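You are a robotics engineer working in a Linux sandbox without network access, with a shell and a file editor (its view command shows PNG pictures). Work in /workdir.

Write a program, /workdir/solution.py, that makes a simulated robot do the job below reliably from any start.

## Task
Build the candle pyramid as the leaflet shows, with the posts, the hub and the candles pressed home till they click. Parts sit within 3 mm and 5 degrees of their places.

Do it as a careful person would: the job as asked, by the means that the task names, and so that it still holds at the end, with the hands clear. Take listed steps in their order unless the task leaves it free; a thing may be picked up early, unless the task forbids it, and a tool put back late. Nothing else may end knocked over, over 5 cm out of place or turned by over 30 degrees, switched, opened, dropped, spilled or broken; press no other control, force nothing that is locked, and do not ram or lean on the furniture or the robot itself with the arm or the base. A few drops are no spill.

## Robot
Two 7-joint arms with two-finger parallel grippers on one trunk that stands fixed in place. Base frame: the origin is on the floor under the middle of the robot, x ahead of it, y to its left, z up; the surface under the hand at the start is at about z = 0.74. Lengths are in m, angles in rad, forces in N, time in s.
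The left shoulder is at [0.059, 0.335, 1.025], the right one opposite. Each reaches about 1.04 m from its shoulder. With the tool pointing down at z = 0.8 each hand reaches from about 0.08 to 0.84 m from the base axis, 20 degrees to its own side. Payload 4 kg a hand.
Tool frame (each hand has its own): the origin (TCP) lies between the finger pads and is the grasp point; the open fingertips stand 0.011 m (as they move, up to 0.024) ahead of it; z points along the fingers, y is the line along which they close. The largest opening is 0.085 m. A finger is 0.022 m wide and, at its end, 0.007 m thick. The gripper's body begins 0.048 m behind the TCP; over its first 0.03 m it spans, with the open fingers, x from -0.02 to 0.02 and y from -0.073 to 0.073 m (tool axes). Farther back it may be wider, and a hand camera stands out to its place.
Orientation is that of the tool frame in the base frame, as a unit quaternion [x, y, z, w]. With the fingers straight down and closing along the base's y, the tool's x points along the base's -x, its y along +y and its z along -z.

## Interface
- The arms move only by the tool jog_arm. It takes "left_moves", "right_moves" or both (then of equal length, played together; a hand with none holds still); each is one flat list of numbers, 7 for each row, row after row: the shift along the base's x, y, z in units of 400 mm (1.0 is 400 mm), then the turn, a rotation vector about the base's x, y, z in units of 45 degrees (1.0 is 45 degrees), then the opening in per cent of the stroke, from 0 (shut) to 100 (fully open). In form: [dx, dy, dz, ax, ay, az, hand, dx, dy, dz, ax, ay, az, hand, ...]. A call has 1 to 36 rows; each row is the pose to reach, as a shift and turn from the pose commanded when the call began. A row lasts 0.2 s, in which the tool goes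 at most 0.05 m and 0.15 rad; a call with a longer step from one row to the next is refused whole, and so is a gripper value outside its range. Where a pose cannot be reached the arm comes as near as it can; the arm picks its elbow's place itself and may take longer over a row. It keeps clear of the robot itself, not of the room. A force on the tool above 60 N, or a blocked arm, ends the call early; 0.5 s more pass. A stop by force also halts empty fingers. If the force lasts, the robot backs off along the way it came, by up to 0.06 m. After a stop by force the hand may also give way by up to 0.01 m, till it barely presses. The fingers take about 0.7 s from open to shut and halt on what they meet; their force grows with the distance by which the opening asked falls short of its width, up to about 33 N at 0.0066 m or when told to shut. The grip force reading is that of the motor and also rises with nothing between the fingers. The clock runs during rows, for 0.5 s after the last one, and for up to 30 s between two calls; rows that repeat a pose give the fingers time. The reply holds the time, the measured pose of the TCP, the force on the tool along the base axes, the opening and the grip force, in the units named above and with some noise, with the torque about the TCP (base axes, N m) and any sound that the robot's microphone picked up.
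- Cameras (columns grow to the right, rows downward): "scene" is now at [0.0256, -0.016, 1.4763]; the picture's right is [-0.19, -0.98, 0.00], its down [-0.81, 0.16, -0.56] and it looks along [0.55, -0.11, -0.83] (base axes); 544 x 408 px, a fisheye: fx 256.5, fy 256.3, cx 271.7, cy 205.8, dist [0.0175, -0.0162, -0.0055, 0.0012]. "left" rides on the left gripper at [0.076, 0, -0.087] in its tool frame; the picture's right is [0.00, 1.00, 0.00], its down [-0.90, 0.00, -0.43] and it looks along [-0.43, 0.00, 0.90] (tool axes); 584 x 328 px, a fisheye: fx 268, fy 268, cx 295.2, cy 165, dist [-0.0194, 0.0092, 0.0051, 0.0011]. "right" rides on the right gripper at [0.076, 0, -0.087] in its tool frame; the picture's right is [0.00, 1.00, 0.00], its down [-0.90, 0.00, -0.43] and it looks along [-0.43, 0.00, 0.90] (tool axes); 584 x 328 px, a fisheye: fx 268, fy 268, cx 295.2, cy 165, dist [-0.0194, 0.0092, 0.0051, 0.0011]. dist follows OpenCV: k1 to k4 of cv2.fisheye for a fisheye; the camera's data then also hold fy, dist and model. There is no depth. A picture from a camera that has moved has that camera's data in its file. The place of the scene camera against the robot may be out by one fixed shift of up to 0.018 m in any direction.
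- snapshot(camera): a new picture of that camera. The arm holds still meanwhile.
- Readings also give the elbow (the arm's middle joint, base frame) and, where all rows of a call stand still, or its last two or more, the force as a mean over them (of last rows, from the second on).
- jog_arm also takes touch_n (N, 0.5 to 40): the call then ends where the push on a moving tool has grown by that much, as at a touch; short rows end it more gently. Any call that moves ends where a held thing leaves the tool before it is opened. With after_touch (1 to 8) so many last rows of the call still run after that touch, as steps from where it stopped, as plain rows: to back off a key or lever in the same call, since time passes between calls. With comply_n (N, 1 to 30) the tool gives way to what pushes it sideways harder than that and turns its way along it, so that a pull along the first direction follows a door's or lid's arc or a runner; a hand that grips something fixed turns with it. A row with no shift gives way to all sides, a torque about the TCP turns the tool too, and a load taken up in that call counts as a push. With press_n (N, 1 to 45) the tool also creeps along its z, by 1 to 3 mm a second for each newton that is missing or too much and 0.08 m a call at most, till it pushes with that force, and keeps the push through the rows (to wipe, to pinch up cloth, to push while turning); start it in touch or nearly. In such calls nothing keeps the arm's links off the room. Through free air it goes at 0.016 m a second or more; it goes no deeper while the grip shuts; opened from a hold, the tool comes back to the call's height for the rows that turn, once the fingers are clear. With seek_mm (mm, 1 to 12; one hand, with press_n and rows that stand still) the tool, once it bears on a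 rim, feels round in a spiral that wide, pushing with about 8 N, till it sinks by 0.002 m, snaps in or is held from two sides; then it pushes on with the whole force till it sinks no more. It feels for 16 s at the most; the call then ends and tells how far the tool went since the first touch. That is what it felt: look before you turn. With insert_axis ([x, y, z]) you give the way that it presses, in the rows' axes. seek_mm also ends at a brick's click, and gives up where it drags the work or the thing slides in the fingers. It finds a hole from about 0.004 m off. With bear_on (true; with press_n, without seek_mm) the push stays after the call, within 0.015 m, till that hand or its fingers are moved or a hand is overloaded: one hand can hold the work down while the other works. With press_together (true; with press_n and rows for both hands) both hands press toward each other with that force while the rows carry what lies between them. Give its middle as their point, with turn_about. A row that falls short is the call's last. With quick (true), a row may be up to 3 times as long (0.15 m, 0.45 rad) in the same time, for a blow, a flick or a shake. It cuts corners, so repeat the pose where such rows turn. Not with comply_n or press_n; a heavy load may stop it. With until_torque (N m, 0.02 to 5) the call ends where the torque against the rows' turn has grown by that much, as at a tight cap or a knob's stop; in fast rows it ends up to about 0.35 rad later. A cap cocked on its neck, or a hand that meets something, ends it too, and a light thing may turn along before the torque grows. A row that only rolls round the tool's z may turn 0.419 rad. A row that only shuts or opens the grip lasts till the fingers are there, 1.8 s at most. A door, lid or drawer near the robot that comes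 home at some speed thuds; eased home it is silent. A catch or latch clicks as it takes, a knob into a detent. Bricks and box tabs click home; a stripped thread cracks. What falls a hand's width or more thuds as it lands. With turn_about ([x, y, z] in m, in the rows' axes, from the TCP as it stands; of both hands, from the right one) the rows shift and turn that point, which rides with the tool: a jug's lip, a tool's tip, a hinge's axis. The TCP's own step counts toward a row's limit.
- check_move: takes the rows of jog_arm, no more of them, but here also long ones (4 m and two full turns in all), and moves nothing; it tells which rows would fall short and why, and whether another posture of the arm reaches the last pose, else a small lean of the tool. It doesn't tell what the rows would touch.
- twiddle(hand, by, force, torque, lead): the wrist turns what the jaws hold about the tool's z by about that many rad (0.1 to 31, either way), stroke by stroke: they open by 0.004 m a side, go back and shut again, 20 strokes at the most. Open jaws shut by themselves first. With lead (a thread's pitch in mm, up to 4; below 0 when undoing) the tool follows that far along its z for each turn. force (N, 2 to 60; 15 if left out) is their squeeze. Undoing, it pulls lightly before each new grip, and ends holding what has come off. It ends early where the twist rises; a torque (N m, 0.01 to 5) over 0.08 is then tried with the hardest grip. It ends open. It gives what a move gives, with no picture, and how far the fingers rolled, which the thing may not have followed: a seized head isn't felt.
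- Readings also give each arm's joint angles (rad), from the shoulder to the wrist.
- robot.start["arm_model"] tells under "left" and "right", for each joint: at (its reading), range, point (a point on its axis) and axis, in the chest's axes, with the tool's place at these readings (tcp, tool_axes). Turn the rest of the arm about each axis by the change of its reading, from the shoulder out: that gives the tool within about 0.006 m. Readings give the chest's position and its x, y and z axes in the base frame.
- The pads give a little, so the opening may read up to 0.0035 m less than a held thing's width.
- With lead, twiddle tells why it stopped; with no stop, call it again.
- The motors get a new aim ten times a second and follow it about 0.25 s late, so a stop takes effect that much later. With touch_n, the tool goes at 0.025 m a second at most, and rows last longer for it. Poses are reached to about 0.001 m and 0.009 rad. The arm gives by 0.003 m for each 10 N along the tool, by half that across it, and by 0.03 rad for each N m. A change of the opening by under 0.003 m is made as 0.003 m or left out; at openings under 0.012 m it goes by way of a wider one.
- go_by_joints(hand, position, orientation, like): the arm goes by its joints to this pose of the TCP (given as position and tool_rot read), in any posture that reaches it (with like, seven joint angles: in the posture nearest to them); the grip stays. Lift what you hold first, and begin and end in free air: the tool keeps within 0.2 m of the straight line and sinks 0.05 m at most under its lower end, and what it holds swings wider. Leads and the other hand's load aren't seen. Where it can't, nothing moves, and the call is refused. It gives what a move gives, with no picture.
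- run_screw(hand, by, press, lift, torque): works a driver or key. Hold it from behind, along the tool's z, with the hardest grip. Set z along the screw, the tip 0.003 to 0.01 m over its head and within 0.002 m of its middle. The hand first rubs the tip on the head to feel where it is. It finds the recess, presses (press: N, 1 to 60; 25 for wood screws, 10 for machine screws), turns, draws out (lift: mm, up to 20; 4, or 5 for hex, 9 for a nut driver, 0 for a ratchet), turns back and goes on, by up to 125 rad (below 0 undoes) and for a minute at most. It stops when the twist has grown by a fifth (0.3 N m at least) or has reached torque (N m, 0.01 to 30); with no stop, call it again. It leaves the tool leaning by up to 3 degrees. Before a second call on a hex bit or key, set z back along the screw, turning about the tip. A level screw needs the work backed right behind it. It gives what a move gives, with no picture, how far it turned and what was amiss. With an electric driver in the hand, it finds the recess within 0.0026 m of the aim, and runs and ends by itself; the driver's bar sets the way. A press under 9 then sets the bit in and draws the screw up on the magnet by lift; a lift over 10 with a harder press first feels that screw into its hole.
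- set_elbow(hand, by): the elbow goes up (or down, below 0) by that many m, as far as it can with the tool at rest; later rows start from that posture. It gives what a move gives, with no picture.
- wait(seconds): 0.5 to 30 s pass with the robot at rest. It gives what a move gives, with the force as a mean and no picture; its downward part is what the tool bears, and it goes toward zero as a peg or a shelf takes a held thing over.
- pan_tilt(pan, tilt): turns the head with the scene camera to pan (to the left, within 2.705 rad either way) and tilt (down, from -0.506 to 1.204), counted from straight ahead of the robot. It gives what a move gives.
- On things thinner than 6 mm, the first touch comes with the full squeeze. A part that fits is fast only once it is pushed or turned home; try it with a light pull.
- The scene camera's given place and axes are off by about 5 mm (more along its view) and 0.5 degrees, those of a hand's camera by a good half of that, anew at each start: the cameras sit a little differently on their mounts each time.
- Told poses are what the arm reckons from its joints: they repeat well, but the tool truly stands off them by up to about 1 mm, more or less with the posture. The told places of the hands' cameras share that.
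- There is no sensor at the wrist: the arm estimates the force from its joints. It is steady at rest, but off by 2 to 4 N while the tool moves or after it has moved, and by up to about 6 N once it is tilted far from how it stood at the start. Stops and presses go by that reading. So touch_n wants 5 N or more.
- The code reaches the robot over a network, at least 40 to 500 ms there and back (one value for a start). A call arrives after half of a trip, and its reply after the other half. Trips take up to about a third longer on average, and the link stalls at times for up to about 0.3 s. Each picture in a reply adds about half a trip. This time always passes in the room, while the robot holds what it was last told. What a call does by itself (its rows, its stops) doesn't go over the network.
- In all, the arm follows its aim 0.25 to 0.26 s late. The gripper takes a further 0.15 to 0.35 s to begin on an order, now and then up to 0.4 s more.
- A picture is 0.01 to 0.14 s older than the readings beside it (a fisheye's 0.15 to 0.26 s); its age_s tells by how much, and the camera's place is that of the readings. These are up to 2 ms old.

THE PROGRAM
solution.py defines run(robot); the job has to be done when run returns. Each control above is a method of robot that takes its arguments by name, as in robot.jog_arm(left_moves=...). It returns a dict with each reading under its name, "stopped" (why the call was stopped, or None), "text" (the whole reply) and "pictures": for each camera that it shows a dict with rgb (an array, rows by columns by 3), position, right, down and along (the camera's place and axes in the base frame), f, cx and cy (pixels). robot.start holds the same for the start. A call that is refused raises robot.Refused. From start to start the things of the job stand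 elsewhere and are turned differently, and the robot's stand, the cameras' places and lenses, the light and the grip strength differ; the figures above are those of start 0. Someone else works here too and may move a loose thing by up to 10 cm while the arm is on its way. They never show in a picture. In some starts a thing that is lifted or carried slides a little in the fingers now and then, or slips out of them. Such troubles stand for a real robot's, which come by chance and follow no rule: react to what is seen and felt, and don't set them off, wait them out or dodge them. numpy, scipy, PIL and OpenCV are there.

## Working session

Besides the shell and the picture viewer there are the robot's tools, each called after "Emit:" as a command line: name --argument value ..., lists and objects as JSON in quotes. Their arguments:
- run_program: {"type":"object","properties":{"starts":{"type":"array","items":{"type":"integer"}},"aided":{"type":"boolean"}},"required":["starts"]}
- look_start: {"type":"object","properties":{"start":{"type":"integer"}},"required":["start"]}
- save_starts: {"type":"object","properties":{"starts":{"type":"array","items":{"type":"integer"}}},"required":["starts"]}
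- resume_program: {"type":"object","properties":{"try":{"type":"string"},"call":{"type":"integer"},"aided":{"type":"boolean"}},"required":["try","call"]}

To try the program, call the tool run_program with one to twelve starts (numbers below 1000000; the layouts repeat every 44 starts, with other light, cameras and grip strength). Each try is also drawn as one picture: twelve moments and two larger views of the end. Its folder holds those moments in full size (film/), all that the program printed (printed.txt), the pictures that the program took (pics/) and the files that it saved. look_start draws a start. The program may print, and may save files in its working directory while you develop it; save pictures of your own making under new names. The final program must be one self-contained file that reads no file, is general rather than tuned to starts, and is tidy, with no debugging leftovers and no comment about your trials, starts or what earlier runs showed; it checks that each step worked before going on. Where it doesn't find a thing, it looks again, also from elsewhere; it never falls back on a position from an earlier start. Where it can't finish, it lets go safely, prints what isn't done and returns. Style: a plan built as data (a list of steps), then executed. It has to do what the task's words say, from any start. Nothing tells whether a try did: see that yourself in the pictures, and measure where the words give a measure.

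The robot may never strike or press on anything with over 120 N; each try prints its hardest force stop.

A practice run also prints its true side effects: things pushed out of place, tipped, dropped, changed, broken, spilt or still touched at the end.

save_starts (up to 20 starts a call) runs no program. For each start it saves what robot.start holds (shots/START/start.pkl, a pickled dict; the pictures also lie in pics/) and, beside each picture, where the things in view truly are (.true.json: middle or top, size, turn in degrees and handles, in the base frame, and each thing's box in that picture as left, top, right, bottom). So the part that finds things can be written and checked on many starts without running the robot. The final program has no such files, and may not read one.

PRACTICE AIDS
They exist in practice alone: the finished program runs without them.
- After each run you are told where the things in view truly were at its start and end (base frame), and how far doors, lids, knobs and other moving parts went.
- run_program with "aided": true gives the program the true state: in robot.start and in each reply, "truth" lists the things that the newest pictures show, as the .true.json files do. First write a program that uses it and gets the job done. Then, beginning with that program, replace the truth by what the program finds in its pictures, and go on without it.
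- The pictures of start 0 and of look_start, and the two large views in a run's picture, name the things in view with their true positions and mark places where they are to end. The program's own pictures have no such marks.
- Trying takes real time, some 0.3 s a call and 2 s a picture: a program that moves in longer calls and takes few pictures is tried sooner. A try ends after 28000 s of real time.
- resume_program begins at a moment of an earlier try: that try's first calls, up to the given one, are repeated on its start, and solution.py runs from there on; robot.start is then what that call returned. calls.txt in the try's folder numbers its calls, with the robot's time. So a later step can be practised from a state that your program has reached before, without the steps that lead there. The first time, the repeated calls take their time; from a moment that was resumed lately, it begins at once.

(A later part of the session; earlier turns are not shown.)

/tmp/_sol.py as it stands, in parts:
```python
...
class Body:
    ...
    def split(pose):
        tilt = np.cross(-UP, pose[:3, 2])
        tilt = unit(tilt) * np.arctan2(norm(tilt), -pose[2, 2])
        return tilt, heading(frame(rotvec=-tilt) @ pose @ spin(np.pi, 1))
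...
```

Emit:
run_program --starts '[47,46,50,51,52,53,54,56,58,59,60,64]' --aided false

```text
start 47: the program ran to its end; ended at 1802 s after 739 calls; force stops 0; side effects: none; picture: runs/030_start47/film.png
truly, at the start (base frame, m): pyramid base middle [0.597, -0.1, 0.759], turned -96.0 degrees; stage spindle middle [0.621, 0.127, 0.845], turned -105.0 degrees; snowman middle [0.542, 0.214, 0.771], turned -2.0 degrees; fir tree middle [0.379, 0.277, 0.77], turned 77.0 degrees; fir tree middle [0.536, 0.391, 0.77], turned 60.0 degrees; cross beam middle [0.369, -0.036, 0.746], turned -90.0 degrees; wooden vane middle [0.414, -0.221, 0.752], turned 169.0 degrees; wooden vane middle [0.398, -0.492, 0.747], turned -97.0 degrees; wooden vane middle [0.409, -0.387, 0.764], turned -17.0 degrees; wooden vane middle [0.626, -0.272, 0.747], turned 162.0 degrees; wooden vane middle [0.533, -0.5, 0.747], turned -174.0 degrees; wooden vane middle [0.676, -0.405, 0.747], turned 177.0 degrees; turned post middle [0.661, 0.277, 0.827], turned -105.0 degrees; turned post middle [0.647, 0.224, 0.827], turned -105.0 degrees; vane hub middle [0.449, 0.078, 0.758], turned 29.0 degrees; red candle middle [0.49, 0.301, 0.781], turned -90.0 degrees
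truly, at the end (base frame, m): pyramid base middle [0.597, -0.1, 0.759], turned -96.0 degrees; stage spindle middle [0.597, -0.1, 0.849], turned -92.0 degrees; snowman middle [0.614, -0.074, 0.805], turned 131.0 degrees; fir tree middle [0.567, -0.099, 0.804], turned -31.0 degrees; fir tree middle [0.611, -0.127, 0.804], turned -80.0 degrees; cross beam middle [0.597, -0.101, 0.905], turned 83.0 degrees; wooden vane middle [0.665, -0.085, 0.956], turned 13.0 degrees; wooden vane middle [0.53, -0.115, 0.957], turned -167.0 degrees; wooden vane middle [0.618, -0.034, 0.956], turned 73.0 degrees; wooden vane middle [0.55, -0.049, 0.956], turned 133.0 degrees; wooden vane middle [0.577, -0.166, 0.957], turned -107.0 degrees; wooden vane middle [0.645, -0.151, 0.957], turned -47.0 degrees; turned post middle [0.59, -0.168, 0.834], turned 174.0 degrees; turned post middle [0.605, -0.033, 0.834], turned 99.0 degrees; vane hub middle [0.597, -0.1, 0.956], turned 13.0 degrees; red candle middle [0.529, -0.139, 0.803], turned 14.0 degrees
All parts are in place.

start 46: the program ran to its end; ended at 2921 s after 1014 calls; force stops 0; side effects: none; picture: runs/030_start46/film.png
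truly, at the start (base frame, m): pyramid base middle [0.61, -0.04, 0.759], turned -90.0 degrees; stage spindle middle [0.631, 0.157, 0.845], turned -98.0 degrees; snowman middle [0.748, 0.134, 0.771], turned 12.0 degrees; fir tree middle [0.775, 0.388, 0.77], turned -89.0 degrees; fir tree middle [0.415, 0.401, 0.77], turned -72.0 degrees; cross beam middle [0.428, -0.045, 0.746], turned -101.0 degrees; wooden vane middle [0.504, -0.243, 0.747], turned 87.0 degrees; wooden vane middle [0.45, -0.47, 0.747], turned -91.0 degrees; wooden vane middle [0.473, -0.35, 0.764], turned 0.0 degrees; wooden vane middle [0.684, -0.18, 0.747], turned 161.0 degrees; wooden vane middle [0.706, -0.289, 0.747], turned -29.0 degrees; wooden vane middle [0.651, -0.432, 0.747], turned -11.0 degrees; turned post middle [0.653, 0.31, 0.827], turned -98.0 degrees; turned post middle [0.645, 0.256, 0.827], turned -98.0 degrees; vane hub middle [0.473, 0.128, 0.758], turned 78.0 degrees; red candle middle [0.539, 0.373, 0.781], turned -91.0 degrees
truly, at the end (base frame, m): pyramid base middle [0.611, -0.042, 0.759], turned -92.0 degrees; stage spindle middle [0.611, -0.042, 0.849], turned 10.0 degrees; snowman middle [0.616, -0.072, 0.806], turned 111.0 degrees; fir tree middle [0.634, -0.022, 0.804], turned -150.0 degrees; fir tree middle [0.582, -0.031, 0.804], turned -79.0 degrees; cross beam middle [0.61, -0.041, 0.905], turned 88.0 degrees; wooden vane middle [0.542, -0.053, 0.956], turned -170.0 degrees; wooden vane middle [0.634, 0.024, 0.956], turned 70.0 degrees; wooden vane middle [0.566, 0.012, 0.956], turned 130.0 degrees; wooden vane middle [0.655, -0.095, 0.957], turned -50.0 degrees; wooden vane middle [0.586, -0.107, 0.957], turned -110.0 degrees; wooden vane middle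 [0.679, -0.03, 0.957], turned 10.0 degrees; turned post middle [0.613, 0.026, 0.834], turned 148.0 degrees; turned post middle [0.609, -0.11, 0.834], turned 103.0 degrees; vane hub middle [0.61, -0.041, 0.956], turned 70.0 degrees; red candle middle [0.546, -0.086, 0.803], turned 48.0 degrees
Mishap: the left hand did not get there (stopped in row 3 (left hand): the held thing left the tool; the commanded pose is now the measured one)
Mishap: the left hand did not get there (stopped in row 6 (left hand): the held thing left the tool; the commanded pose is now the measured one)
All parts are in place.

start 50: the program ran to its end; ended at 1845 s after 774 calls; force stops 0; side effects: none; picture: runs/030_start50/film.png
truly, at the start (base frame, m): pyramid base middle [0.598, 0.063, 0.759], turned -84.0 degrees; stage spindle middle [0.687, 0.354, 0.841], turned 70.0 degrees; snowman middle [0.344, 0.22, 0.771], turned -12.0 degrees; fir tree middle [0.387, 0.392, 0.77], turned -121.0 degrees; fir tree middle [0.364, 0.162, 0.77], turned -155.0 degrees; cross beam middle [0.412, 0.113, 0.746], turned -91.0 degrees; wooden vane middle [0.33, 0.052, 0.747], turned -81.0 degrees; wooden vane middle [0.422, -0.155, 0.764], turned 3.0 degrees; wooden vane middle [0.399, -0.325, 0.747], turned 17.0 degrees; wooden vane middle [0.63, -0.126, 0.747], turned -34.0 degrees; wooden vane middle [0.584, -0.373, 0.747], turned 42.0 degrees; wooden vane middle [0.655, -0.255, 0.747], turned -171.0 degrees; turned post middle [0.571, 0.453, 0.827], turned -91.0 degrees; turned post middle [0.57, 0.398, 0.827], turned -91.0 degrees; vane hub middle [0.387, 0.297, 0.758], turned -10.0 degrees; red candle middle [0.49, 0.451, 0.781], turned -90.0 degrees
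truly, at the end (base frame, m): pyramid base middle [0.598, 0.062, 0.759], turned -84.0 degrees; stage spindle middle [0.599, 0.063, 0.849], turned -113.0 degrees; snowman middle [0.623, 0.081, 0.805], turned 55.0 degrees; fir tree middle [0.57, 0.074, 0.804], turned -85.0 degrees; fir tree middle [0.602, 0.032, 0.804], turned -89.0 degrees; cross beam middle [0.598, 0.063, 0.905], turned 96.0 degrees; wooden vane middle [0.556, 0.118, 0.956], turned 127.0 degrees; wooden vane middle [0.64, 0.008, 0.957], turned -53.0 degrees; wooden vane middle [0.572, -0.001, 0.957], turned -113.0 degrees; wooden vane middle [0.53, 0.055, 0.957], turned -173.0 degrees; wooden vane middle [0.625, 0.127, 0.956], turned 67.0 degrees; wooden vane middle [0.667, 0.072, 0.956], turned 7.0 degrees; turned post middle [0.605, -0.005, 0.834], turned -143.0 degrees; turned post middle [0.591, 0.13, 0.834], turned 155.0 degrees; vane hub middle [0.599, 0.063, 0.956], turned -113.0 degrees; red candle middle [0.54, 0.01, 0.803], turned 12.0 degrees
All parts are in place.

start 51: the program ran to its end; ended at 1868 s after 786 calls; force stops 0; side effects: none; picture: runs/030_start51/film.png
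truly, at the start (base frame, m): pyramid base middle [0.517, -0.131, 0.759], turned -92.0 degrees; stage spindle middle [0.603, 0.076, 0.841], turned 170.0 degrees; snowman middle [0.357, -0.191, 0.771], turned -105.0 degrees; fir tree middle [0.38, 0.282, 0.77], turned 116.0 degrees; fir tree middle [0.514, 0.372, 0.77], turned -162.0 degrees; cross beam middle [0.302, -0.07, 0.746], turned -87.0 degrees; wooden vane middle [0.344, -0.256, 0.747], turned 156.0 degrees; wooden vane middle [0.388, -0.404, 0.764], turned -7.0 degrees; wooden vane middle [0.609, -0.483, 0.747], turned 21.0 degrees; wooden vane middle [0.59, -0.303, 0.747], turned -75.0 degrees; wooden vane middle [0.534, -0.399, 0.764], turned 3.0 degrees; wooden vane middle [0.406, -0.574, 0.747], turned -171.0 degrees; turned post middle [0.544, 0.223, 0.827], turned -87.0 degrees; turned post middle [0.546, 0.168, 0.827], turned -87.0 degrees; vane hub middle [0.34, 0.134, 0.758], turned 49.0 degrees; red candle middle [0.444, 0.267, 0.781], turned -82.0 degrees
truly, at the end (base frame, m): pyramid base middle [0.516, -0.131, 0.759], turned -91.0 degrees; stage spindle middle [0.515, -0.131, 0.849], turned 169.0 degrees; snowman middle [0.521, -0.101, 0.805], turned -40.0 degrees; fir tree middle [0.538, -0.151, 0.804], turned -121.0 degrees; fir tree middle [0.486, -0.141, 0.804], turned 82.0 degrees; cross beam middle [0.516, -0.13, 0.905], turned 89.0 degrees; wooden vane middle [0.446, -0.135, 0.956], turned -176.0 degrees; wooden vane middle [0.584, -0.127, 0.956], turned 4.0 degrees; wooden vane middle [0.477, -0.073, 0.956], turned 124.0 degrees; wooden vane middle [0.554, -0.189, 0.957], turned -56.0 degrees; wooden vane middle [0.546, -0.069, 0.956], turned 64.0 degrees; wooden vane middle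 [0.485, -0.193, 0.957], turned -116.0 degrees; turned post middle [0.517, -0.063, 0.834], turned -60.0 degrees; turned post middle [0.514, -0.199, 0.834], turned 44.0 degrees; vane hub middle [0.515, -0.131, 0.956], turned 64.0 degrees; red candle middle [0.454, -0.083, 0.803], turned 15.0 degrees
All parts are in place.

start 52: the program ran to its end; ended at 2886 s after 1016 calls; force stops 0; side effects: none; picture: runs/030_start52/film.png
truly, at the start (base frame, m): pyramid base middle [0.616, -0.092, 0.759], turned -85.0 degrees; stage spindle middle [0.673, 0.097, 0.845], turned -90.0 degrees; snowman middle [0.402, -0.133, 0.771], turned -157.0 degrees; fir tree middle [0.598, 0.33, 0.77], turned -48.0 degrees; fir tree middle [0.455, 0.271, 0.77], turned 165.0 degrees; cross beam middle [0.476, -0.129, 0.746], turned -88.0 degrees; wooden vane middle [0.484, -0.265, 0.764], turned -6.0 degrees; wooden vane middle [0.443, -0.509, 0.747], turned -61.0 degrees; wooden vane middle [0.471, -0.384, 0.764], turned -6.0 degrees; wooden vane middle [0.632, -0.28, 0.764], turned 9.0 degrees; wooden vane middle [0.641, -0.34, 0.764], turned 9.0 degrees; wooden vane middle [0.651, -0.426, 0.747], turned -99.0 degrees; turned post middle [0.673, 0.252, 0.827], turned -90.0 degrees; turned post middle [0.673, 0.197, 0.827], turned -90.0 degrees; vane hub middle [0.425, 0.098, 0.758], turned -163.0 degrees; red candle middle [0.521, 0.289, 0.781], turned -87.0 degrees
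truly, at the end (base frame, m): pyramid base middle [0.618, -0.094, 0.759], turned -86.0 degrees; stage spindle middle [0.618, -0.094, 0.849], turned 27.0 degrees; snowman middle [0.632, -0.122, 0.805], turned 94.0 degrees; fir tree middle [0.586, -0.092, 0.804], turned 24.0 degrees; fir tree middle [0.635, -0.067, 0.804], turned 21.0 degrees; cross beam middle [0.617, -0.093, 0.905], turned -86.0 degrees; wooden vane middle [0.588, -0.031, 0.957], turned 116.0 degrees; wooden vane middle [0.549, -0.089, 0.957], turned 176.0 degrees; wooden vane middle [0.648, -0.157, 0.956], turned -64.0 degrees; wooden vane middle [0.579, -0.151, 0.956], turned -124.0 degrees; wooden vane middle [0.657, -0.037, 0.957], turned 56.0 degrees; wooden vane middle [0.687, -0.099, 0.956], turned -4.0 degrees; turned post middle [0.613, -0.026, 0.834], turned -114.0 degrees; turned post middle [0.622, -0.161, 0.834], turned -15.0 degrees; vane hub middle [0.618, -0.094, 0.956], turned -4.0 degrees; red candle middle [0.552, -0.052, 0.803], turned 24.0 degrees
Mishap: the left hand did not get there (out of reach)
Mishap: the fingers missed the beam
All parts are in place.

start 53: the program ran to its end; ended at 2412 s after 843 calls; force stops 0; side effects: none; picture: runs/030_start53/film.png
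truly, at the start (base frame, m): pyramid base middle [0.652, 0.023, 0.759], turned -97.0 degrees; stage spindle middle [0.68, 0.219, 0.845], turned -97.0 degrees; snowman middle [0.513, 0.192, 0.771], turned 134.0 degrees; fir tree middle [0.531, 0.257, 0.77], turned 100.0 degrees; fir tree middle [0.823, 0.432, 0.77], turned 178.0 degrees; cross beam middle [0.453, -0.012, 0.746], turned 85.0 degrees; wooden vane middle [0.539, -0.161, 0.747], turned -79.0 degrees; wooden vane middle [0.681, -0.416, 0.747], turned 30.0 degrees; wooden vane middle [0.504, -0.263, 0.764], turned -2.0 degrees; wooden vane middle [0.736, -0.138, 0.747], turned -28.0 degrees; wooden vane middle [0.554, -0.433, 0.747], turned -33.0 degrees; wooden vane middle [0.75, -0.318, 0.747], turned -38.0 degrees; turned post middle [0.699, 0.373, 0.827], turned -97.0 degrees; turned post middle [0.692, 0.318, 0.827], turned -97.0 degrees; vane hub middle [0.5, 0.351, 0.758], turned 35.0 degrees; red candle middle [0.59, 0.401, 0.781], turned -90.0 degrees
truly, at the end (base frame, m): pyramid base middle [0.653, 0.023, 0.759], turned -96.0 degrees; stage spindle middle [0.654, 0.023, 0.849], turned 54.0 degrees; snowman middle [0.656, 0.054, 0.805], turned -97.0 degrees; fir tree middle [0.624, 0.01, 0.804], turned 77.0 degrees; fir tree middle [0.679, 0.004, 0.804], turned 7.0 degrees; cross beam middle [0.653, 0.022, 0.905], turned 84.0 degrees; wooden vane middle [0.615, -0.034, 0.957], turned -125.0 degrees; wooden vane middle [0.684, -0.04, 0.956], turned -65.0 degrees; wooden vane middle [0.695, 0.08, 0.956], turned 55.0 degrees; wooden vane middle [0.625, 0.086, 0.957], turned 115.0 degrees; wooden vane middle [0.724, 0.017, 0.956], turned -5.0 degrees; wooden vane middle [0.586, 0.029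, 0.957], turned 175.0 degrees; turned post middle [0.646, -0.045, 0.834], turned -6.0 degrees; turned post middle [0.66, 0.091, 0.834], turned 129.0 degrees; vane hub middle [0.655, 0.023, 0.956], turned -65.0 degrees; red candle middle [0.595, 0.075, 0.803], turned 32.0 degrees
All parts are in place.

start 54: the program ran to its end; ended at 1689 s after 686 calls; force stops 0; side effects: none; picture: runs/030_start54/film.png
truly, at the start (base frame, m): pyramid base middle [0.56, -0.04, 0.759], turned -90.0 degrees; stage spindle middle [0.679, 0.265, 0.841], turned 74.0 degrees; snowman middle [0.693, -0.083, 0.771], turned -58.0 degrees; fir tree middle [0.39, 0.162, 0.77], turned 60.0 degrees; fir tree middle [0.371, 0.256, 0.77], turned 136.0 degrees; cross beam middle [0.365, -0.039, 0.746], turned -89.0 degrees; wooden vane middle [0.435, -0.445, 0.747], turned 76.0 degrees; wooden vane middle [0.395, -0.168, 0.747], turned 15.0 degrees; wooden vane middle [0.536, -0.492, 0.747], turned -102.0 degrees; wooden vane middle [0.637, -0.194, 0.747], turned -167.0 degrees; wooden vane middle [0.644, -0.281, 0.747], turned -2.0 degrees; wooden vane middle [0.676, -0.412, 0.747], turned 149.0 degrees; turned post middle [0.62, 0.358, 0.827], turned -100.0 degrees; turned post middle [0.61, 0.304, 0.827], turned -100.0 degrees; vane hub middle [0.471, 0.128, 0.758], turned -87.0 degrees; red candle middle [0.452, 0.364, 0.781], turned -80.0 degrees
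truly, at the end (base frame, m): pyramid base middle [0.56, -0.041, 0.759], turned -90.0 degrees; stage spindle middle [0.56, -0.041, 0.849], turned -173.0 degrees; snowman middle [0.588, -0.053, 0.805], turned -24.0 degrees; fir tree middle [0.557, -0.011, 0.804], turned 157.0 degrees; fir tree middle [0.535, -0.059, 0.804], turned 65.0 degrees; cross beam middle [0.56, -0.041, 0.905], turned -90.0 degrees; wooden vane middle [0.566, 0.028, 0.957], turned 86.0 degrees; wooden vane middle [0.555, -0.111, 0.956], turned -94.0 degrees; wooden vane middle [0.623, -0.011, 0.956], turned 26.0 degrees; wooden vane middle [0.503, -0.002, 0.957], turned 146.0 degrees; wooden vane middle [0.618, -0.081, 0.956], turned -34.0 degrees; wooden vane middle [0.498, -0.071, 0.957], turned -154.0 degrees; turned post middle [0.56, 0.027, 0.834], turned 150.0 degrees; turned post middle [0.56, -0.109, 0.834], turned 61.0 degrees; vane hub middle [0.561, -0.041, 0.956], turned -94.0 degrees; red candle middle [0.497, 0.006, 0.803], turned 49.0 degrees
All parts are in place.

start 56: the program ran to its end; ended at 2031 s after 831 calls; force stops 0; side effects: none; picture: runs/030_start56/film.png
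truly, at the start (base frame, m): pyramid base middle [0.64, 0.015, 0.759], turned -1.0 degrees; stage spindle middle [0.63, 0.253, 0.845], turned -94.0 degrees; snowman middle [0.405, -0.031, 0.771], turned 159.0 degrees; fir tree middle [0.504, -0.044, 0.77], turned 20.0 degrees; fir tree middle [0.51, 0.098, 0.77], turned -98.0 degrees; cross beam middle [0.423, 0.087, 0.746], turned -96.0 degrees; wooden vane middle [0.462, -0.159, 0.764], turned -5.0 degrees; wooden vane middle [0.456, -0.218, 0.764], turned -5.0 degrees; wooden vane middle [0.428, -0.4, 0.747], turned 92.0 degrees; wooden vane middle [0.682, -0.194, 0.747], turned -7.0 degrees; wooden vane middle [0.704, -0.328, 0.747], turned -43.0 degrees; wooden vane middle [0.654, -0.441, 0.747], turned -14.0 degrees; turned post middle [0.64, 0.407, 0.827], turned -94.0 degrees; turned post middle [0.636, 0.352, 0.827], turned -94.0 degrees; vane hub middle [0.405, 0.377, 0.758], turned -56.0 degrees; red candle middle [0.514, 0.39, 0.781], turned -83.0 degrees
truly, at the end (base frame, m): pyramid base middle [0.64, 0.015, 0.759], turned -1.0 degrees; stage spindle middle [0.641, 0.015, 0.849], turned 47.0 degrees; snowman middle [0.611, 0.006, 0.806], turned -20.0 degrees; fir tree middle [0.647, 0.045, 0.804], turned -143.0 degrees; fir tree middle [0.663, -0.006, 0.804], turned -21.0 degrees; cross beam middle [0.64, 0.015, 0.905], turned 179.0 degrees; wooden vane middle [0.689, 0.066, 0.956], turned 47.0 degrees; wooden vane middle [0.574, 0.031, 0.957], turned 167.0 degrees; wooden vane middle [0.621, 0.082, 0.956], turned 107.0 degrees; wooden vane middle [0.594, -0.035, 0.957], turned -133.0 degrees; wooden vane middle [0.709, 0.0, 0.956], turned -13.0 degrees; wooden vane middle [0.662, -0.051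, 0.957], turned -73.0 degrees; turned post middle [0.572, 0.015, 0.834], turned 163.0 degrees; turned post middle [0.708, 0.014, 0.834], turned -179.0 degrees; vane hub middle [0.642, 0.015, 0.956], turned 47.0 degrees; red candle middle [0.595, 0.078, 0.803], turned -48.0 degrees
All parts are in place.

start 58: the program ran to its end; ended at 1883 s after 759 calls; force stops 0; side effects: none; picture: runs/030_start58/film.png
truly, at the start (base frame, m): pyramid base middle [0.673, -0.099, 0.759], turned 2.0 degrees; stage spindle middle [0.77, 0.103, 0.845], turned -84.0 degrees; snowman middle [0.527, 0.364, 0.771], turned 35.0 degrees; fir tree middle [0.484, -0.201, 0.77], turned 24.0 degrees; fir tree middle [0.578, 0.095, 0.77], turned 170.0 degrees; cross beam middle [0.52, -0.036, 0.746], turned -76.0 degrees; wooden vane middle [0.562, -0.275, 0.764], turned -2.0 degrees; wooden vane middle [0.56, -0.335, 0.764], turned -2.0 degrees; wooden vane middle [0.61, -0.445, 0.747], turned 77.0 degrees; wooden vane middle [0.806, -0.326, 0.747], turned 106.0 degrees; wooden vane middle [0.672, -0.491, 0.747], turned -100.0 degrees; wooden vane middle [0.836, -0.45, 0.747], turned 80.0 degrees; turned post middle [0.755, 0.258, 0.827], turned -84.0 degrees; turned post middle [0.76, 0.203, 0.827], turned -84.0 degrees; vane hub middle [0.575, 0.227, 0.758], turned 152.0 degrees; red candle middle [0.667, 0.31, 0.781], turned -87.0 degrees
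truly, at the end (base frame, m): pyramid base middle [0.673, -0.099, 0.759], turned 2.0 degrees; stage spindle middle [0.673, -0.099, 0.849], turned 85.0 degrees; snowman middle [0.66, -0.071, 0.805], turned 121.0 degrees; fir tree middle [0.655, -0.124, 0.804], turned -161.0 degrees; fir tree middle [0.703, -0.102, 0.804], turned 48.0 degrees; cross beam middle [0.674, -0.1, 0.905], turned 2.0 degrees; wooden vane middle [0.701, -0.162, 0.956], turned -66.0 degrees; wooden vane middle [0.604, -0.092, 0.957], turned 174.0 degrees; wooden vane middle [0.632, -0.155, 0.956], turned -126.0 degrees; wooden vane middle [0.742, -0.106, 0.957], turned -6.0 degrees; wooden vane middle [0.644, -0.036, 0.956], turned 114.0 degrees; wooden vane middle [0.713, -0.043, 0.957], turned 54.0 degrees; turned post middle [0.605, -0.101, 0.834], turned -28.0 degrees; turned post middle [0.741, -0.097, 0.834], turned -88.0 degrees; vane hub middle [0.673, -0.099, 0.956], turned -126.0 degrees; red candle middle [0.625, -0.038, 0.803], turned -79.0 degrees
All parts are in place.

start 59: the program ran to its end; ended at 2784 s after 1054 calls; force stops 0; side effects: none; picture: runs/030_start59/film.png
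truly, at the start (base frame, m): pyramid base middle [0.7, 0.02, 0.759], turned -5.0 degrees; stage spindle middle [0.948, 0.249, 0.841], turned -53.0 degrees; snowman middle [0.539, -0.105, 0.771], turned 103.0 degrees; fir tree middle [0.507, 0.408, 0.77], turned 32.0 degrees; fir tree middle [0.525, 0.335, 0.77], turned -21.0 degrees; cross beam middle [0.501, 0.096, 0.746], turned -92.0 degrees; wooden vane middle [0.587, -0.323, 0.752], turned 111.0 degrees; wooden vane middle [0.476, -0.256, 0.747], turned -96.0 degrees; wooden vane middle [0.544, -0.449, 0.747], turned -113.0 degrees; wooden vane middle [0.791, -0.14, 0.747], turned -26.0 degrees; wooden vane middle [0.81, -0.321, 0.747], turned -104.0 degrees; wooden vane middle [0.69, -0.326, 0.76], turned 27.0 degrees; turned post middle [0.717, 0.404, 0.827], turned -85.0 degrees; turned post middle [0.722, 0.349, 0.827], turned -85.0 degrees; vane hub middle [0.606, 0.183, 0.758], turned 1.0 degrees; red candle middle [0.584, 0.4, 0.781], turned -91.0 degrees
truly, at the end (base frame, m): pyramid base middle [0.701, 0.02, 0.759], turned -5.0 degrees; stage spindle middle [0.7, 0.019, 0.849], turned 42.0 degrees; snowman middle [0.671, 0.013, 0.805], turned -95.0 degrees; fir tree middle [0.721, -0.003, 0.804], turned -105.0 degrees; cross beam middle [0.7, 0.019, 0.905], turned -5.0 degrees; wooden vane middle [0.768, 0.012, 0.957], turned -5.0 degrees; wooden vane middle [0.669, 0.081, 0.957], turned 115.0 degrees; wooden vane middle [0.728, -0.045, 0.956], turned -65.0 degrees; wooden vane middle [0.738, 0.075, 0.958], turned 55.0 degrees; wooden vane middle [0.63, 0.024, 0.956], turned 175.0 degrees; wooden vane middle [0.659, -0.039, 0.955], turned -125.0 degrees; turned post middle [0.633, 0.026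, 0.834], turned -20.0 degrees; vane hub middle [0.699, 0.018, 0.956], turned 175.0 degrees; red candle middle [0.66, 0.087, 0.803], turned -45.0 degrees; red candle middle [0.752, 0.079, 0.803], turned -58.0 degrees; red candle middle [0.742, -0.047, 0.803], turned -90.0 degrees
All parts are in place.

start 60: the program ran to its end; ended at 1827 s after 747 calls; force stops 0; side effects: none; picture: runs/030_start60/film.png
truly, at the start (base frame, m): pyramid base middle [0.51, 0.01, 0.759], turned -90.0 degrees; stage spindle middle [0.579, 0.254, 0.845], turned -81.0 degrees; snowman middle [0.663, -0.047, 0.771], turned -18.0 degrees; fir tree middle [0.454, 0.19, 0.77], turned 77.0 degrees; fir tree middle [0.309, 0.343, 0.77], turned -21.0 degrees; cross beam middle [0.331, 0.015, 0.746], turned 63.0 degrees; wooden vane middle [0.4, -0.181, 0.747], turned -100.0 degrees; wooden vane middle [0.277, -0.259, 0.751], turned 80.0 degrees; wooden vane middle [0.502, -0.431, 0.747], turned -21.0 degrees; wooden vane middle [0.613, -0.158, 0.747], turned -39.0 degrees; wooden vane middle [0.514, -0.237, 0.764], turned 3.0 degrees; wooden vane middle [0.517, -0.297, 0.764], turned 3.0 degrees; turned post middle [0.556, 0.407, 0.827], turned -81.0 degrees; turned post middle [0.564, 0.353, 0.827], turned -81.0 degrees; vane hub middle [0.346, 0.436, 0.758], turned -62.0 degrees; red candle middle [0.447, 0.414, 0.781], turned -88.0 degrees
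truly, at the end (base frame, m): pyramid base middle [0.509, 0.011, 0.759], turned -90.0 degrees; stage spindle middle [0.508, 0.01, 0.849], turned -130.0 degrees; snowman middle [0.503, -0.02, 0.805], turned -16.0 degrees; fir tree middle [0.485, 0.031, 0.804], turned -85.0 degrees; fir tree middle [0.538, 0.021, 0.804], turned 44.0 degrees; cross beam middle [0.508, 0.01, 0.905], turned 90.0 degrees; wooden vane middle [0.535, 0.073, 0.957], turned 66.0 degrees; wooden vane middle [0.576, 0.016, 0.957], turned 6.0 degrees; wooden vane middle [0.548, -0.047, 0.957], turned -54.0 degrees; wooden vane middle [0.438, 0.002, 0.956], turned -174.0 degrees; wooden vane middle [0.479, -0.054, 0.956], turned -114.0 degrees; wooden vane middle [0.466, 0.065, 0.956], turned 126.0 degrees; turned post middle [0.509, -0.057, 0.834], turned -127.0 degrees; turned post middle [0.509, 0.079, 0.834], turned -60.0 degrees; vane hub middle [0.507, 0.009, 0.956], turned -54.0 degrees; red candle middle [0.446, -0.036, 0.803], turned 24.0 degrees
All parts are in place.

start 64: the program ran to its end; ended at 2690 s after 1015 calls; force stops 0; side effects: none; picture: runs/030_start64/film.png
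truly, at the start (base frame, m): pyramid base middle [0.686, -0.015, 0.759], turned -96.0 degrees; stage spindle middle [0.721, 0.185, 0.841], turned -9.0 degrees; snowman middle [0.487, 0.154, 0.771], turned 159.0 degrees; fir tree middle [0.755, 0.377, 0.77], turned 91.0 degrees; fir tree middle [0.469, 0.254, 0.77], turned 83.0 degrees; cross beam middle [0.505, 0.011, 0.746], turned -73.0 degrees; wooden vane middle [0.518, -0.137, 0.753], turned 101.0 degrees; wooden vane middle [0.489, -0.431, 0.747], turned -112.0 degrees; wooden vane middle [0.515, -0.265, 0.764], turned -3.0 degrees; wooden vane middle [0.796, -0.2, 0.747], turned 28.0 degrees; wooden vane middle [0.583, -0.421, 0.747], turned -154.0 degrees; wooden vane middle [0.752, -0.317, 0.747], turned 174.0 degrees; turned post middle [0.685, 0.375, 0.827], turned -92.0 degrees; turned post middle [0.683, 0.32, 0.827], turned -92.0 degrees; vane hub middle [0.585, 0.18, 0.758], turned -90.0 degrees; red candle middle [0.56, 0.391, 0.781], turned -80.0 degrees
truly, at the end (base frame, m): pyramid base middle [0.687, -0.016, 0.759], turned -95.0 degrees; stage spindle middle [0.686, -0.015, 0.849], turned 151.0 degrees; snowman middle [0.655, -0.016, 0.805], turned 39.0 degrees; fir tree middle [0.702, 0.012, 0.804], turned 16.0 degrees; fir tree middle [0.703, -0.042, 0.805], turned -97.0 degrees; cross beam middle [0.686, -0.015, 0.905], turned -95.0 degrees; wooden vane middle [0.635, 0.035, 0.956], turned 136.0 degrees; wooden vane middle [0.752, 0.006, 0.957], turned 16.0 degrees; wooden vane middle [0.668, -0.081, 0.957], turned -104.0 degrees; wooden vane middle [0.618, -0.033, 0.956], turned -164.0 degrees; wooden vane middle [0.735, -0.061, 0.958], turned -44.0 degrees; wooden vane middle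 [0.702, 0.054, 0.956], turned 76.0 degrees; turned post middle [0.693, 0.052, 0.834], turned -94.0 degrees; turned post middle [0.681, -0.083, 0.834], turned -17.0 degrees; vane hub middle [0.685, -0.013, 0.956], turned 76.0 degrees; red candle middle [0.62, -0.056, 0.803], turned 41.0 degrees
Mishap: the post has slid too far in the fingers
Mishap: the right hand did not get there (stopped in row 5 (right hand): the held thing left the tool; the commanded pose is now the measured one)
All parts are in place.
```

```bash
cd /workdir/runs; ls 030_start46 030_start46/film | head -40; for s in 46 52 64; do echo == $s; grep -v "   mv" 030_start$s/notes.txt | grep -B6 -A6 TROUBLE | cut -c1-200; done
```

```text
030_start46:
calls.txt
film
film.png
log.pkl
notes.txt
pics
printed.txt
solution.py

030_start46/film:
00_0s.png
01_69s.png
02_178s.png
03_309s.png
04_478s.png
05_736s.png
06_1007s.png
07_1311s.png
08_1613s.png
09_1989s.png
10_2453s.png
11_2921s.png
== 46
[486|608|59] held tree [-0.3 -0.1 -0.1][-0.   0.4 -0. ] sup 0.77 0.25 106
[486|609|59] host spindle [0.  0.1 0. ][0.1 0.  0. ] sup 0.76 0.41 488
[492|614|59] TOUCH tree (0.8, 1.0) [ 0.4 -0.1  6. ][-0.4  0.2  0.2]
[496|618|59] held tree [0.2 0.1 0.1][ 0.   0.1 -0. ] sup 0.76 0.19 106
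[496|619|59] host spindle [ 0.2 -0.3  0. ][-0.1 -0.  -0.3] sup 0.76 0.43 257
[526|644|62] examine tree ('[-35.9  -0.1  37.2][ 10.4 -98.4   9.7]', 99, 0.77, 0.58)
[526|644|62] TROUBLE the left hand did not get there (stopped in row 3 (left hand): the held thing left the tool; the commanded pose is now the measured one)
[574|675|65] base [610.6 -39.8 739.8][90.  0.  0.] 0.74
[574|679|68] track spindle [-0.4  0.5  0.4][ 0.1 -0.1  0.3] sup 0.74 0.41 1986
[574|679|68] CHECK spindle [ 0. -0. -0.][-0.  -0.  -0.1] sup 0.74 0.41 1986
[600|699|71] examine tree ('[0.3 1.4 0.5][-7.2 -1.6 -0.4]', 99, 0.72, 0.56)
[600|707|77] PLAN tree 4.08 left [769.9 393.3 778.6][ 135.3   29.9 -179.8] [571.9 -30.1 812.4][-171.7   30.1  179.9] 42.80
[639|735|79] examine tree ('[-1.   0.4  0. ][ 0.2  0.2 -1. ]', 0, 0.65, 0.47)
--
[2232|2380|250] PLAN vane 8.66 left [ 488.9 -273.2  777. ][ -86.9    0.2 -149.7] [642.1 -33.5 986.1][-169.6   13.2 -178.9] 33.80
[2275|2418|266] examine vane ('[-1.5 -0.6  0. ][-0.6  0.  -0.2]', 32, 0.82, 0.66)
[2275|2420|268] PLAN vane 8.57 left [ 487.5 -273.5  776.9][ -87.2   -0.4 -149.8] [642.1 -33.5 986.1][-169.6   13.2 -178.9] 33.80
[2297|2438|275] pre vane [-0.3 -0.1 -0. ][-0.   0.1 -0.1] sup 0.79 0.60 218
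[2304|2442|275] closed vane 12.10 of 11.80
[2334|2469|281] examine vane ('[-23.5  -2.9  -0.1][  1.1   2.1 -28.8]', 30, 0.77, 0.59)
[2334|2469|281] TROUBLE the left hand did not get there (stopped in row 6 (left hand): the held thing left the tool; the commanded pose is now the measured one)
[2376|2496|284] base [611.4 -41.6 740.3][88.2  0.  -0. ] 0.72
[2376|2497|284] track spindle [-0.4  0.2 -0.1][-0.3 -0.3 -0.7] sup 0.72 0.40 918
[2376|2497|285] CHECK spindle [ 0.2 -0.6  0.1][-0.5 -0.1 -0.1] sup 0.73 0.41 921
[2376|2497|285] CHECK snowman [-0.1  0.  -0.6][-0.5 -0.2 -0. ] sup 0.75 0.40 404
[2376|2497|285] CHECK tree [ 0.3 -0.  -0.3][-0.2  0.2 -0. ] sup 0.62 0.45 310
[2376|2497|285] CHECK tree [ 0.1 -0.5  0.4][ 1.1 -0.2  0. ] sup 0.71 0.46 230
== 52
[283|417|52] closed spindle 8.00 of 7.60
[298|435|52] held spindle [-1.6  1.6  0.3][ 0.7  0.7 -0.2] sup 0.28 0.09 441
[298|435|52] DOUBT spindle [-2.1 51.5 11.9][18.2  0.9 -0.3] sup 0.29 0.17 340
[317|459|54] SECOND spindle [-2.5 58.3 -7.6][18.9  1.  -0.6] sup 0.44 0.21 290
[329|469|54] host base [-0.9  0.6 -0.2][ 0.  -0.  -0.1] sup 0.77 0.65 215
[377|534|59] examine spindle ('[-2.  13.7  0.9][ 20.5  15.3 -58.2]', 24, 0.79, 0.4)
[377|534|59] TROUBLE the left hand did not get there (out of reach)
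[417|580|61] base [616.5 -92.8 739.9][94.8 -0.  -0. ] 0.70
[445|617|66] examine spindle ('[0.2 0.4 0.3][ 0.3  0.1 -0.3]', 25, 0.78, 0.38)
[445|619|66] PLAN spindle 2.29 right [439.2 312.7 901. ][178.8  13.  154.7] [615.9 -92.  923.8][124.8  15.  180. ] 29.60
[480|658|71] examine spindle ('[ 0.7 -0.7 -0.3][-0.3 -0.1 -0. ]', 24, 0.74, 0.36)
[480|659|72] PLAN spindle 2.29 right [439.7 312.8 901.2][178.8  13.1 155. ] [615.9 -92.  923.8][124.8  15.  180. ] 29.60
[499|676|72] pre spindle [ 0.1  0.  -0.2][-0.   0.  -0.6] sup 0.76 0.36 499
--
[1251|1427|177] CHECK post [-0.3 -0.2  0.7][0.1 0.1 0. ] sup 0.78 0.48 377
[1251|1428|177] PLAN beam 3.24 right [ 475.9 -124.6  767.7][  91.6   12.  -179.8] [616.8 -97.7 926.4][ -85.3   12.  -179.9] 48.00
[1271|1451|181] examine beam ('[-0.  -0.1 -0.1][ 0. -0. -0.]', 0, 0.84, 0.69)
[1271|1452|181] PLAN beam 3.24 right [ 475.9 -124.7  767.6][  91.5   11.9 -179.9] [616.8 -97.7 926.4][ -85.3   12.  -179.9] 48.00
[1271|1456|181] elbow 0.06 0.00
[1282|1461|181] pre beam [0.4 0.1 0.1][0.1 0.  0.1] sup 0.90 0.78 180
[1290|1467|181] TROUBLE the fingers missed the beam
[1326|1497|184] base [616.6 -92.9 739.7][94.6 -0.  -0.1] 0.70
[1326|1499|185] track spindle [ 0.   1.  -0.1][ 0.1 -0.   0.8] sup 0.72 0.45 1384
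[1326|1499|185] CHECK spindle [-0. -0.  0.][-0.  0. -0.] sup 0.72 0.45 1384
[1326|1499|185] CHECK snowman [-1.  -0.3 -0.6][0.1 0.4 0. ] sup 0.66 0.25 315
[1326|1499|185] CHECK tree [-0.3 -1.  -0.6][-1.9  0.8 -0. ] sup 0.61 0.44 359
[1326|1499|185] CHECK tree [ 0.1 -1.1 -2. ][-0.7 -0.9 -0.1] sup 0.53 0.39 282
== 64
[776|1165|308] closed post 19.60 of 20.00
[790|1179|308] held post [ 1.1 -6.  -3.4][-2.4 -0.5  0. ] sup 0.47 0.30 172
[790|1179|308] DOUBT post [ 11.4 -23.9   5.2][-10.6  -5.   -0. ] sup 0.73 0.50 167
[804|1198|310] SECOND post [ 11.3 -23.8   5.3][-10.6  -5.   -0. ] sup 0.71 0.49 170
[818|1209|310] host base [-0.4  0.8 -0. ][ 0. -0. -0.] sup 0.74 0.62 367
[830|1222|310] held post [-0.3  2.1  0.8][ 0.8 -0.1 -0. ] sup 0.77 0.13 165
[837|1230|310] TROUBLE the post has slid too far in the fingers
[875|1265|312] base [685.7 -14.9 740.1][84. -0.  0.] 0.68
[875|1267|314] track spindle [ 0.3 -0.5  0.1][ 0.  -0.   0.8] sup 0.72 0.46 1326
[875|1267|314] CHECK spindle [ 0. -0.  0.][-0. -0. -0.] sup 0.72 0.45 1328
[875|1267|315] CHECK snowman [-0.1 -0.3 -0.5][-0.2  0.2 -0. ] sup 0.66 0.35 374
[875|1267|315] CHECK tree [-0.8  0.9 -0.2][ 0.   1.3 -0.1] sup 0.61 0.43 396
[875|1267|315] CHECK tree [0.5 0.4 0.1][ 0.3 -2.4  0.1] sup 0.60 0.48 351
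--
[2351|2768|465] CHECK vane [-0.1  0.5  0.4][ 2.8 -1.4  0.5] sup 0.82 0.56 279
[2351|2768|465] PLAN vane
[2351|2770|467] DETOUR 9.23 right 16.70 [ 760.3 -220.1  752.4][ 28.1  10.5 -30.7] [500.3 104.2 753. ][ 60.   11.  -29.5]
[2359|2774|467] pre vane [0.2 0.2 0.1][ 0.1 -0.1  0.1] sup 0.85 0.50 217
[2366|2778|467] closed vane 16.80 of 16.70
[2395|2804|473] examine vane ('[-15.5  13.9  -5.6][-36.2 -29.  -15. ]', 74, 0.78, 0.58)
[2395|2804|473] TROUBLE the right hand did not get there (stopped in row 5 (right hand): the held thing left the tool; the commanded pose is now the measured one)
[2442|2835|477] base [686.9 -15.4 740.4][85.1 -0.  -0. ] 0.65
[2442|2836|478] track spindle [ 0.2  0.2 -0.6][-0.3 -0.   6.5] sup 0.69 0.39 840
[2442|2836|478] CHECK spindle [ 0.1 -0.3  0. ][-0.2 -0.2  0.9] sup 0.69 0.39 814
[2442|2836|478] CHECK snowman [-0.3 -1.2 -0.7][-0.7 -0.4  0. ] sup 0.69 0.39 372
[2442|2836|478] CHECK tree [ 1.2 -0.9  0.6][-0.8 -1.8  0. ] sup 0.66 0.34 198
[2442|2836|478] CHECK tree [-0.6  1.1 -1.1][ 0.6  1.1 -0. ] sup 0.60 0.44 289
```

View /workdir/runs/030_start64/film.png

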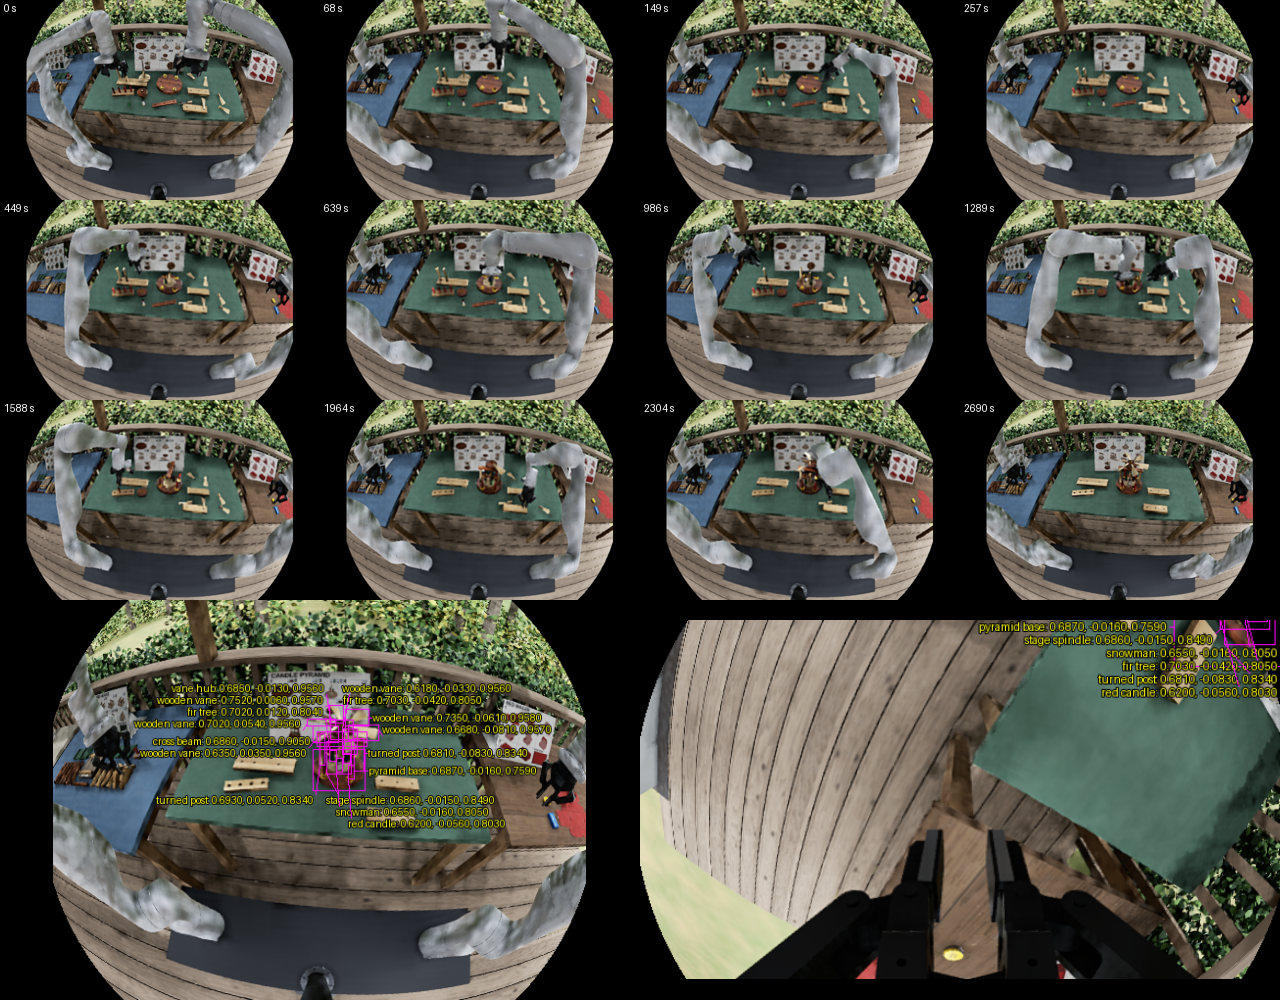

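```bash
cd /workdir/runs; ls 030_start46/pics | tail -4; head -c 600 030_start46/calls.txt; echo; grep -c -i -E "snap|click" 030_start*/calls.txt; for d in 030_start*; do echo $d $(grep -c -E "heard.*(snap|click)" $d/notes.txt) thud $(grep -c -E "heard.*thud" $d/notes.txt); done; cat > ../dev/ends.py <<'E'
import sys,glob,cv2,numpy as np
rows=[]
for d in sys.argv[1:]:
    fs=sorted(glob.glob(d+'/pics/*.png'),key=lambda f:int(f.split('/')[-1].split('_')[0]))[-4:]
    ims=[cv2.imread(f)[20:270,170:420] for f in fs]
    r=np.hstack(ims); cv2.putText(r,d.split('start')[-1],(3,18),0,.6,(0,255,255),2); rows.append(r)
if len(rows)%2: rows.append(rows[0]*0)
n=len(rows)//2
cv2.imwrite('/workdir/v/a.png',np.hstack([np.vstack(rows[:n]),np.vstack(rows[n:])]))
E
python3 ../dev/ends.py 030_start*; awk -F'[][|]' '$2>=1280 && $2<1292' 030_start52/notes.txt | cut -c1-260; awk -F'[][|]' '$2>=380 && $2<530' 030_start46/notes.txt | grep -v "   mv" | cut -c1-160
```

```text
989_right.json
989_right.png
997_right.json
997_right.png
1 1.7 s jog_arm
2 4.8 s go_by_joints
3 6.5 s jog_arm
4 9.5 s go_by_joints
5 12.8 s jog_arm
6 13.2 s snapshot
7 17.1 s jog_arm
8 17.4 s snapshot
9 22.6 s jog_arm
10 23.0 s snapshot
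11 26.9 s jog_arm
12 27.3 s snapshot
13 32.4 s jog_arm
14 32.8 s snapshot
15 36.1 s jog_arm
16 36.5 s snapshot
17 41.6 s jog_arm
18 41.9 s snapshot
19 45.9 s jog_arm
20 46.3 s snapshot
21 52.2 s jog_arm
22 55.7 s jog_arm
23 59.0 s jog_arm
24 59.4 s snapshot
25 63.1 s jog_arm
26 63.5 s snapshot
27 68.6 s jog_arm
28 69.0 s snapshot
29 73.0 s jog_arm
30 73.3 s snapshot
31 78.5 s jog_arm
32 78.9 s snapshot
33 82.2 s jog_
030_start46/calls.txt:255
030_start47/calls.txt:195
030_start50/calls.txt:204
030_start51/calls.txt:207
030_start52/calls.txt:268
030_start53/calls.txt:215
030_start54/calls.txt:185
030_start56/calls.txt:215
030_start58/calls.txt:193
030_start59/calls.txt:250
030_start60/calls.txt:200
030_start64/calls.txt:249
030_start46 7 thud 0
030_start47 7 thud 0
030_start50 7 thud 0
030_start51 7 thud 0
030_start52 7 thud 0
030_start53 7 thud 0
030_start54 7 thud 0
030_start56 7 thud 0
030_start58 7 thud 0
030_start59 7 thud 0
030_start60 7 thud 0
030_start64 7 thud 0
[1282|1459|181]    mv r 18 [ 475.6 -113.1  821.2] err [-0.1  0.2 -0.2][0.3 0.1 0. ] w 48.10 F [ 0.3  0.4 -0.1] q [ 0.6  0.7 -0.1  1.6  0.3  0.9  0.8]  
[1282|1461|181] pre beam [0.4 0.1 0.1][0.1 0.  0.1] sup 0.90 0.78 180
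[1284|1462|181]    mv r 3 [ 475.9 -116.7  806.6] err [-0.2 -0.3 -0.2][-0.3  0.1 -0.1] w 48.10 F [ 0.4 -0.3 -0.1] q [ 0.6  0.7 -0.   1.6  0.3  0.9  0.8]  
[1287|1465|181]    mv r 10 [ 478.8 -123.   774.4] err [2.6 1.6 6.7][ 0.1 -0.6 -0. ] w 48.10 F [-0.3 -1.1  2. ] q [ 0.6  0.8 -0.   1.7  0.3  0.8  0.8] {'touch_n': 9} stopped in row 10 (right hand): the force on the tool changed by as much as
[1288|1466|181]    mv r 2 [ 478.9 -122.9  774.5] err [0.1 0.1 0.1][ 0.  -0.  -0.1] w 48.10 F [-0.6 -1.2  2.3] q [ 0.6  0.8 -0.   1.7  0.3  0.8  0.8]  
[1290|1467|181]    mv r 5 [ 478.1 -114.5  813. ] err [-0.3  0.2 -0.7][-0.   0.2  0.1] w 48.10 F [ 0.7  0.4 -0.6] q [ 0.6  0.7 -0.1  1.6  0.3  0.9  0.8]  
[1290|1467|181] TROUBLE the fingers missed the beam
[386|500|55] held tree [-0.  -0.1  0.3][-0.  -0.7  0. ] sup 0.78 0.20 106
[386|501|55] host spindle [ 0.2 -0.1 -0.2][-0.  -0.  -0.1] sup 0.76 0.40 262
[390|505|55] held tree [-0.4 -0.3  0.2][-0.2  0.3  0. ] sup 0.72 0.22 107
[390|506|55] host spindle [ 0.3  0.  -0.1][ 0.  -0.1  0.1] sup 0.74 0.42 482
[396|510|55] TOUCH tree (0.0, 0.0) [-1.2 -0.3  4.5][-0.1  0.4 -0.4]
[400|514|55] held tree [ 0.1  0.3 -0.3][ 0.1 -0.5 -0. ] sup 0.78 0.18 107
[400|515|55] host spindle [ 0.  -0.  -0.2][-0.  -0.1 -0.4] sup 0.77 0.39 260
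[404|519|56] held tree [ 0.5 -0.1  0.3][-0.1  0.2  0. ] sup 0.73 0.20 106
[404|520|56] host spindle [0.1 0.  0. ][-0.1  0.2  0.1] sup 0.73 0.39 470
[410|526|56] TOUCH tree (0.0, 0.0) [-0.4 -0.7  5.5][0.1 0.2 0.2]
[413|530|56] held tree [-0.2  0.2 -0. ][ 0.  -0.1 -0. ] sup 0.76 0.16 108
[413|530|56] DOUBT tree [-0.  0.  0.][ 0.  -0.1 -0. ] sup 0.76 0.16 108
[429|549|57] SECOND tree [ 0.6  0.  -0.7][-0.2  1.5  0. ] sup 0.71 0.15 107
[441|560|57] host spindle [ 0.1 -0.   0.2][-0.   0.1  0.4] sup 0.79 0.42 259
[444|565|57] held tree [-0.9 -0.4  0.6][ 0.1 -0.3 -0. ] sup 0.71 0.23 107
[444|565|57] host spindle [ 0.2 -0.1 -0. ][ 0.  -0.1 -0.1] sup 0.76 0.42 476
[450|570|57] TOUCH tree (0.0, 0.0) [-0.8  0.9  4.5][0.2 0.2 0. ]
[454|576|58] held tree [0.3 0.3 0.1][ 0.  -0.9  0. ] sup 0.74 0.18 107
[454|576|58] host spindle [-0.3  0.   0. ][-0.1  1.4  0.5] sup 0.77 0.40 257
[458|580|58] held tree [-0.4 -0.3 -0.3][-0.   0.2 -0. ] sup 0.71 0.21 107
[458|580|58] host spindle [-0.1  0.  -0.1][ 0.1 -0.   0.1] sup 0.74 0.41 474
[464|585|58] TOUCH tree (-0.6, 0.5) [-0.8  0.8  4.5][0.1 0.2 0.2]
[468|590|58] held tree [0.3 0.1 0.5][ 0.1 -0.1 -0. ] sup 0.71 0.20 106
[468|590|58] host spindle [-0.3  0.   0.3][ 0.1 -1.2  0.3] sup 0.76 0.40 253
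[472|594|58] held tree [-0.1 -0.1 -0.2][-0.1  0.   0. ] sup 0.74 0.23 107
[472|595|59] host spindle [ 0.1  0.  -0. ][-0.  -0.1 -0.3] sup 0.73 0.42 463
[478|599|59] TOUCH tree (0.1, -1.1) [-0.6 -1.   5. ][0.4 0.3 0.1]
[482|604|59] held tree [0.1 0.1 0. ][ 0.  -0.6  0. ] sup 0.80 0.20 107
[482|604|59] host spindle [ 0.2  0.1 -0.1][-0.1 -0.1  1.2] sup 0.79 0.40 263
[486|608|59] held tree [-0.3 -0.1 -0.1][-0.   0.4 -0. ] sup 0.77 0.25 106
[486|609|59] host spindle [0.  0.1 0. ][0.1 0.  0. ] sup 0.76 0.41 488
[492|614|59] TOUCH tree (0.8, 1.0) [ 0.4 -0.1  6. ][-0.4  0.2  0.2]
[496|618|59] held tree [0.2 0.1 0.1][ 0.   0.1 -0. ] sup 0.76 0.19 106
[496|619|59] host spindle [ 0.2 -0.3  0. ][-0.1 -0.  -0.3] sup 0.76 0.43 257
[526|644|62] examine tree ('[-35.9  -0.1  37.2][ 10.4 -98.4   9.7]', 99, 0.77, 0.58)
[526|644|62] TROUBLE the left hand did not get there (stopped in row 3 (left hand): the held thing left the tool; the commanded pose is now the measured one)
```

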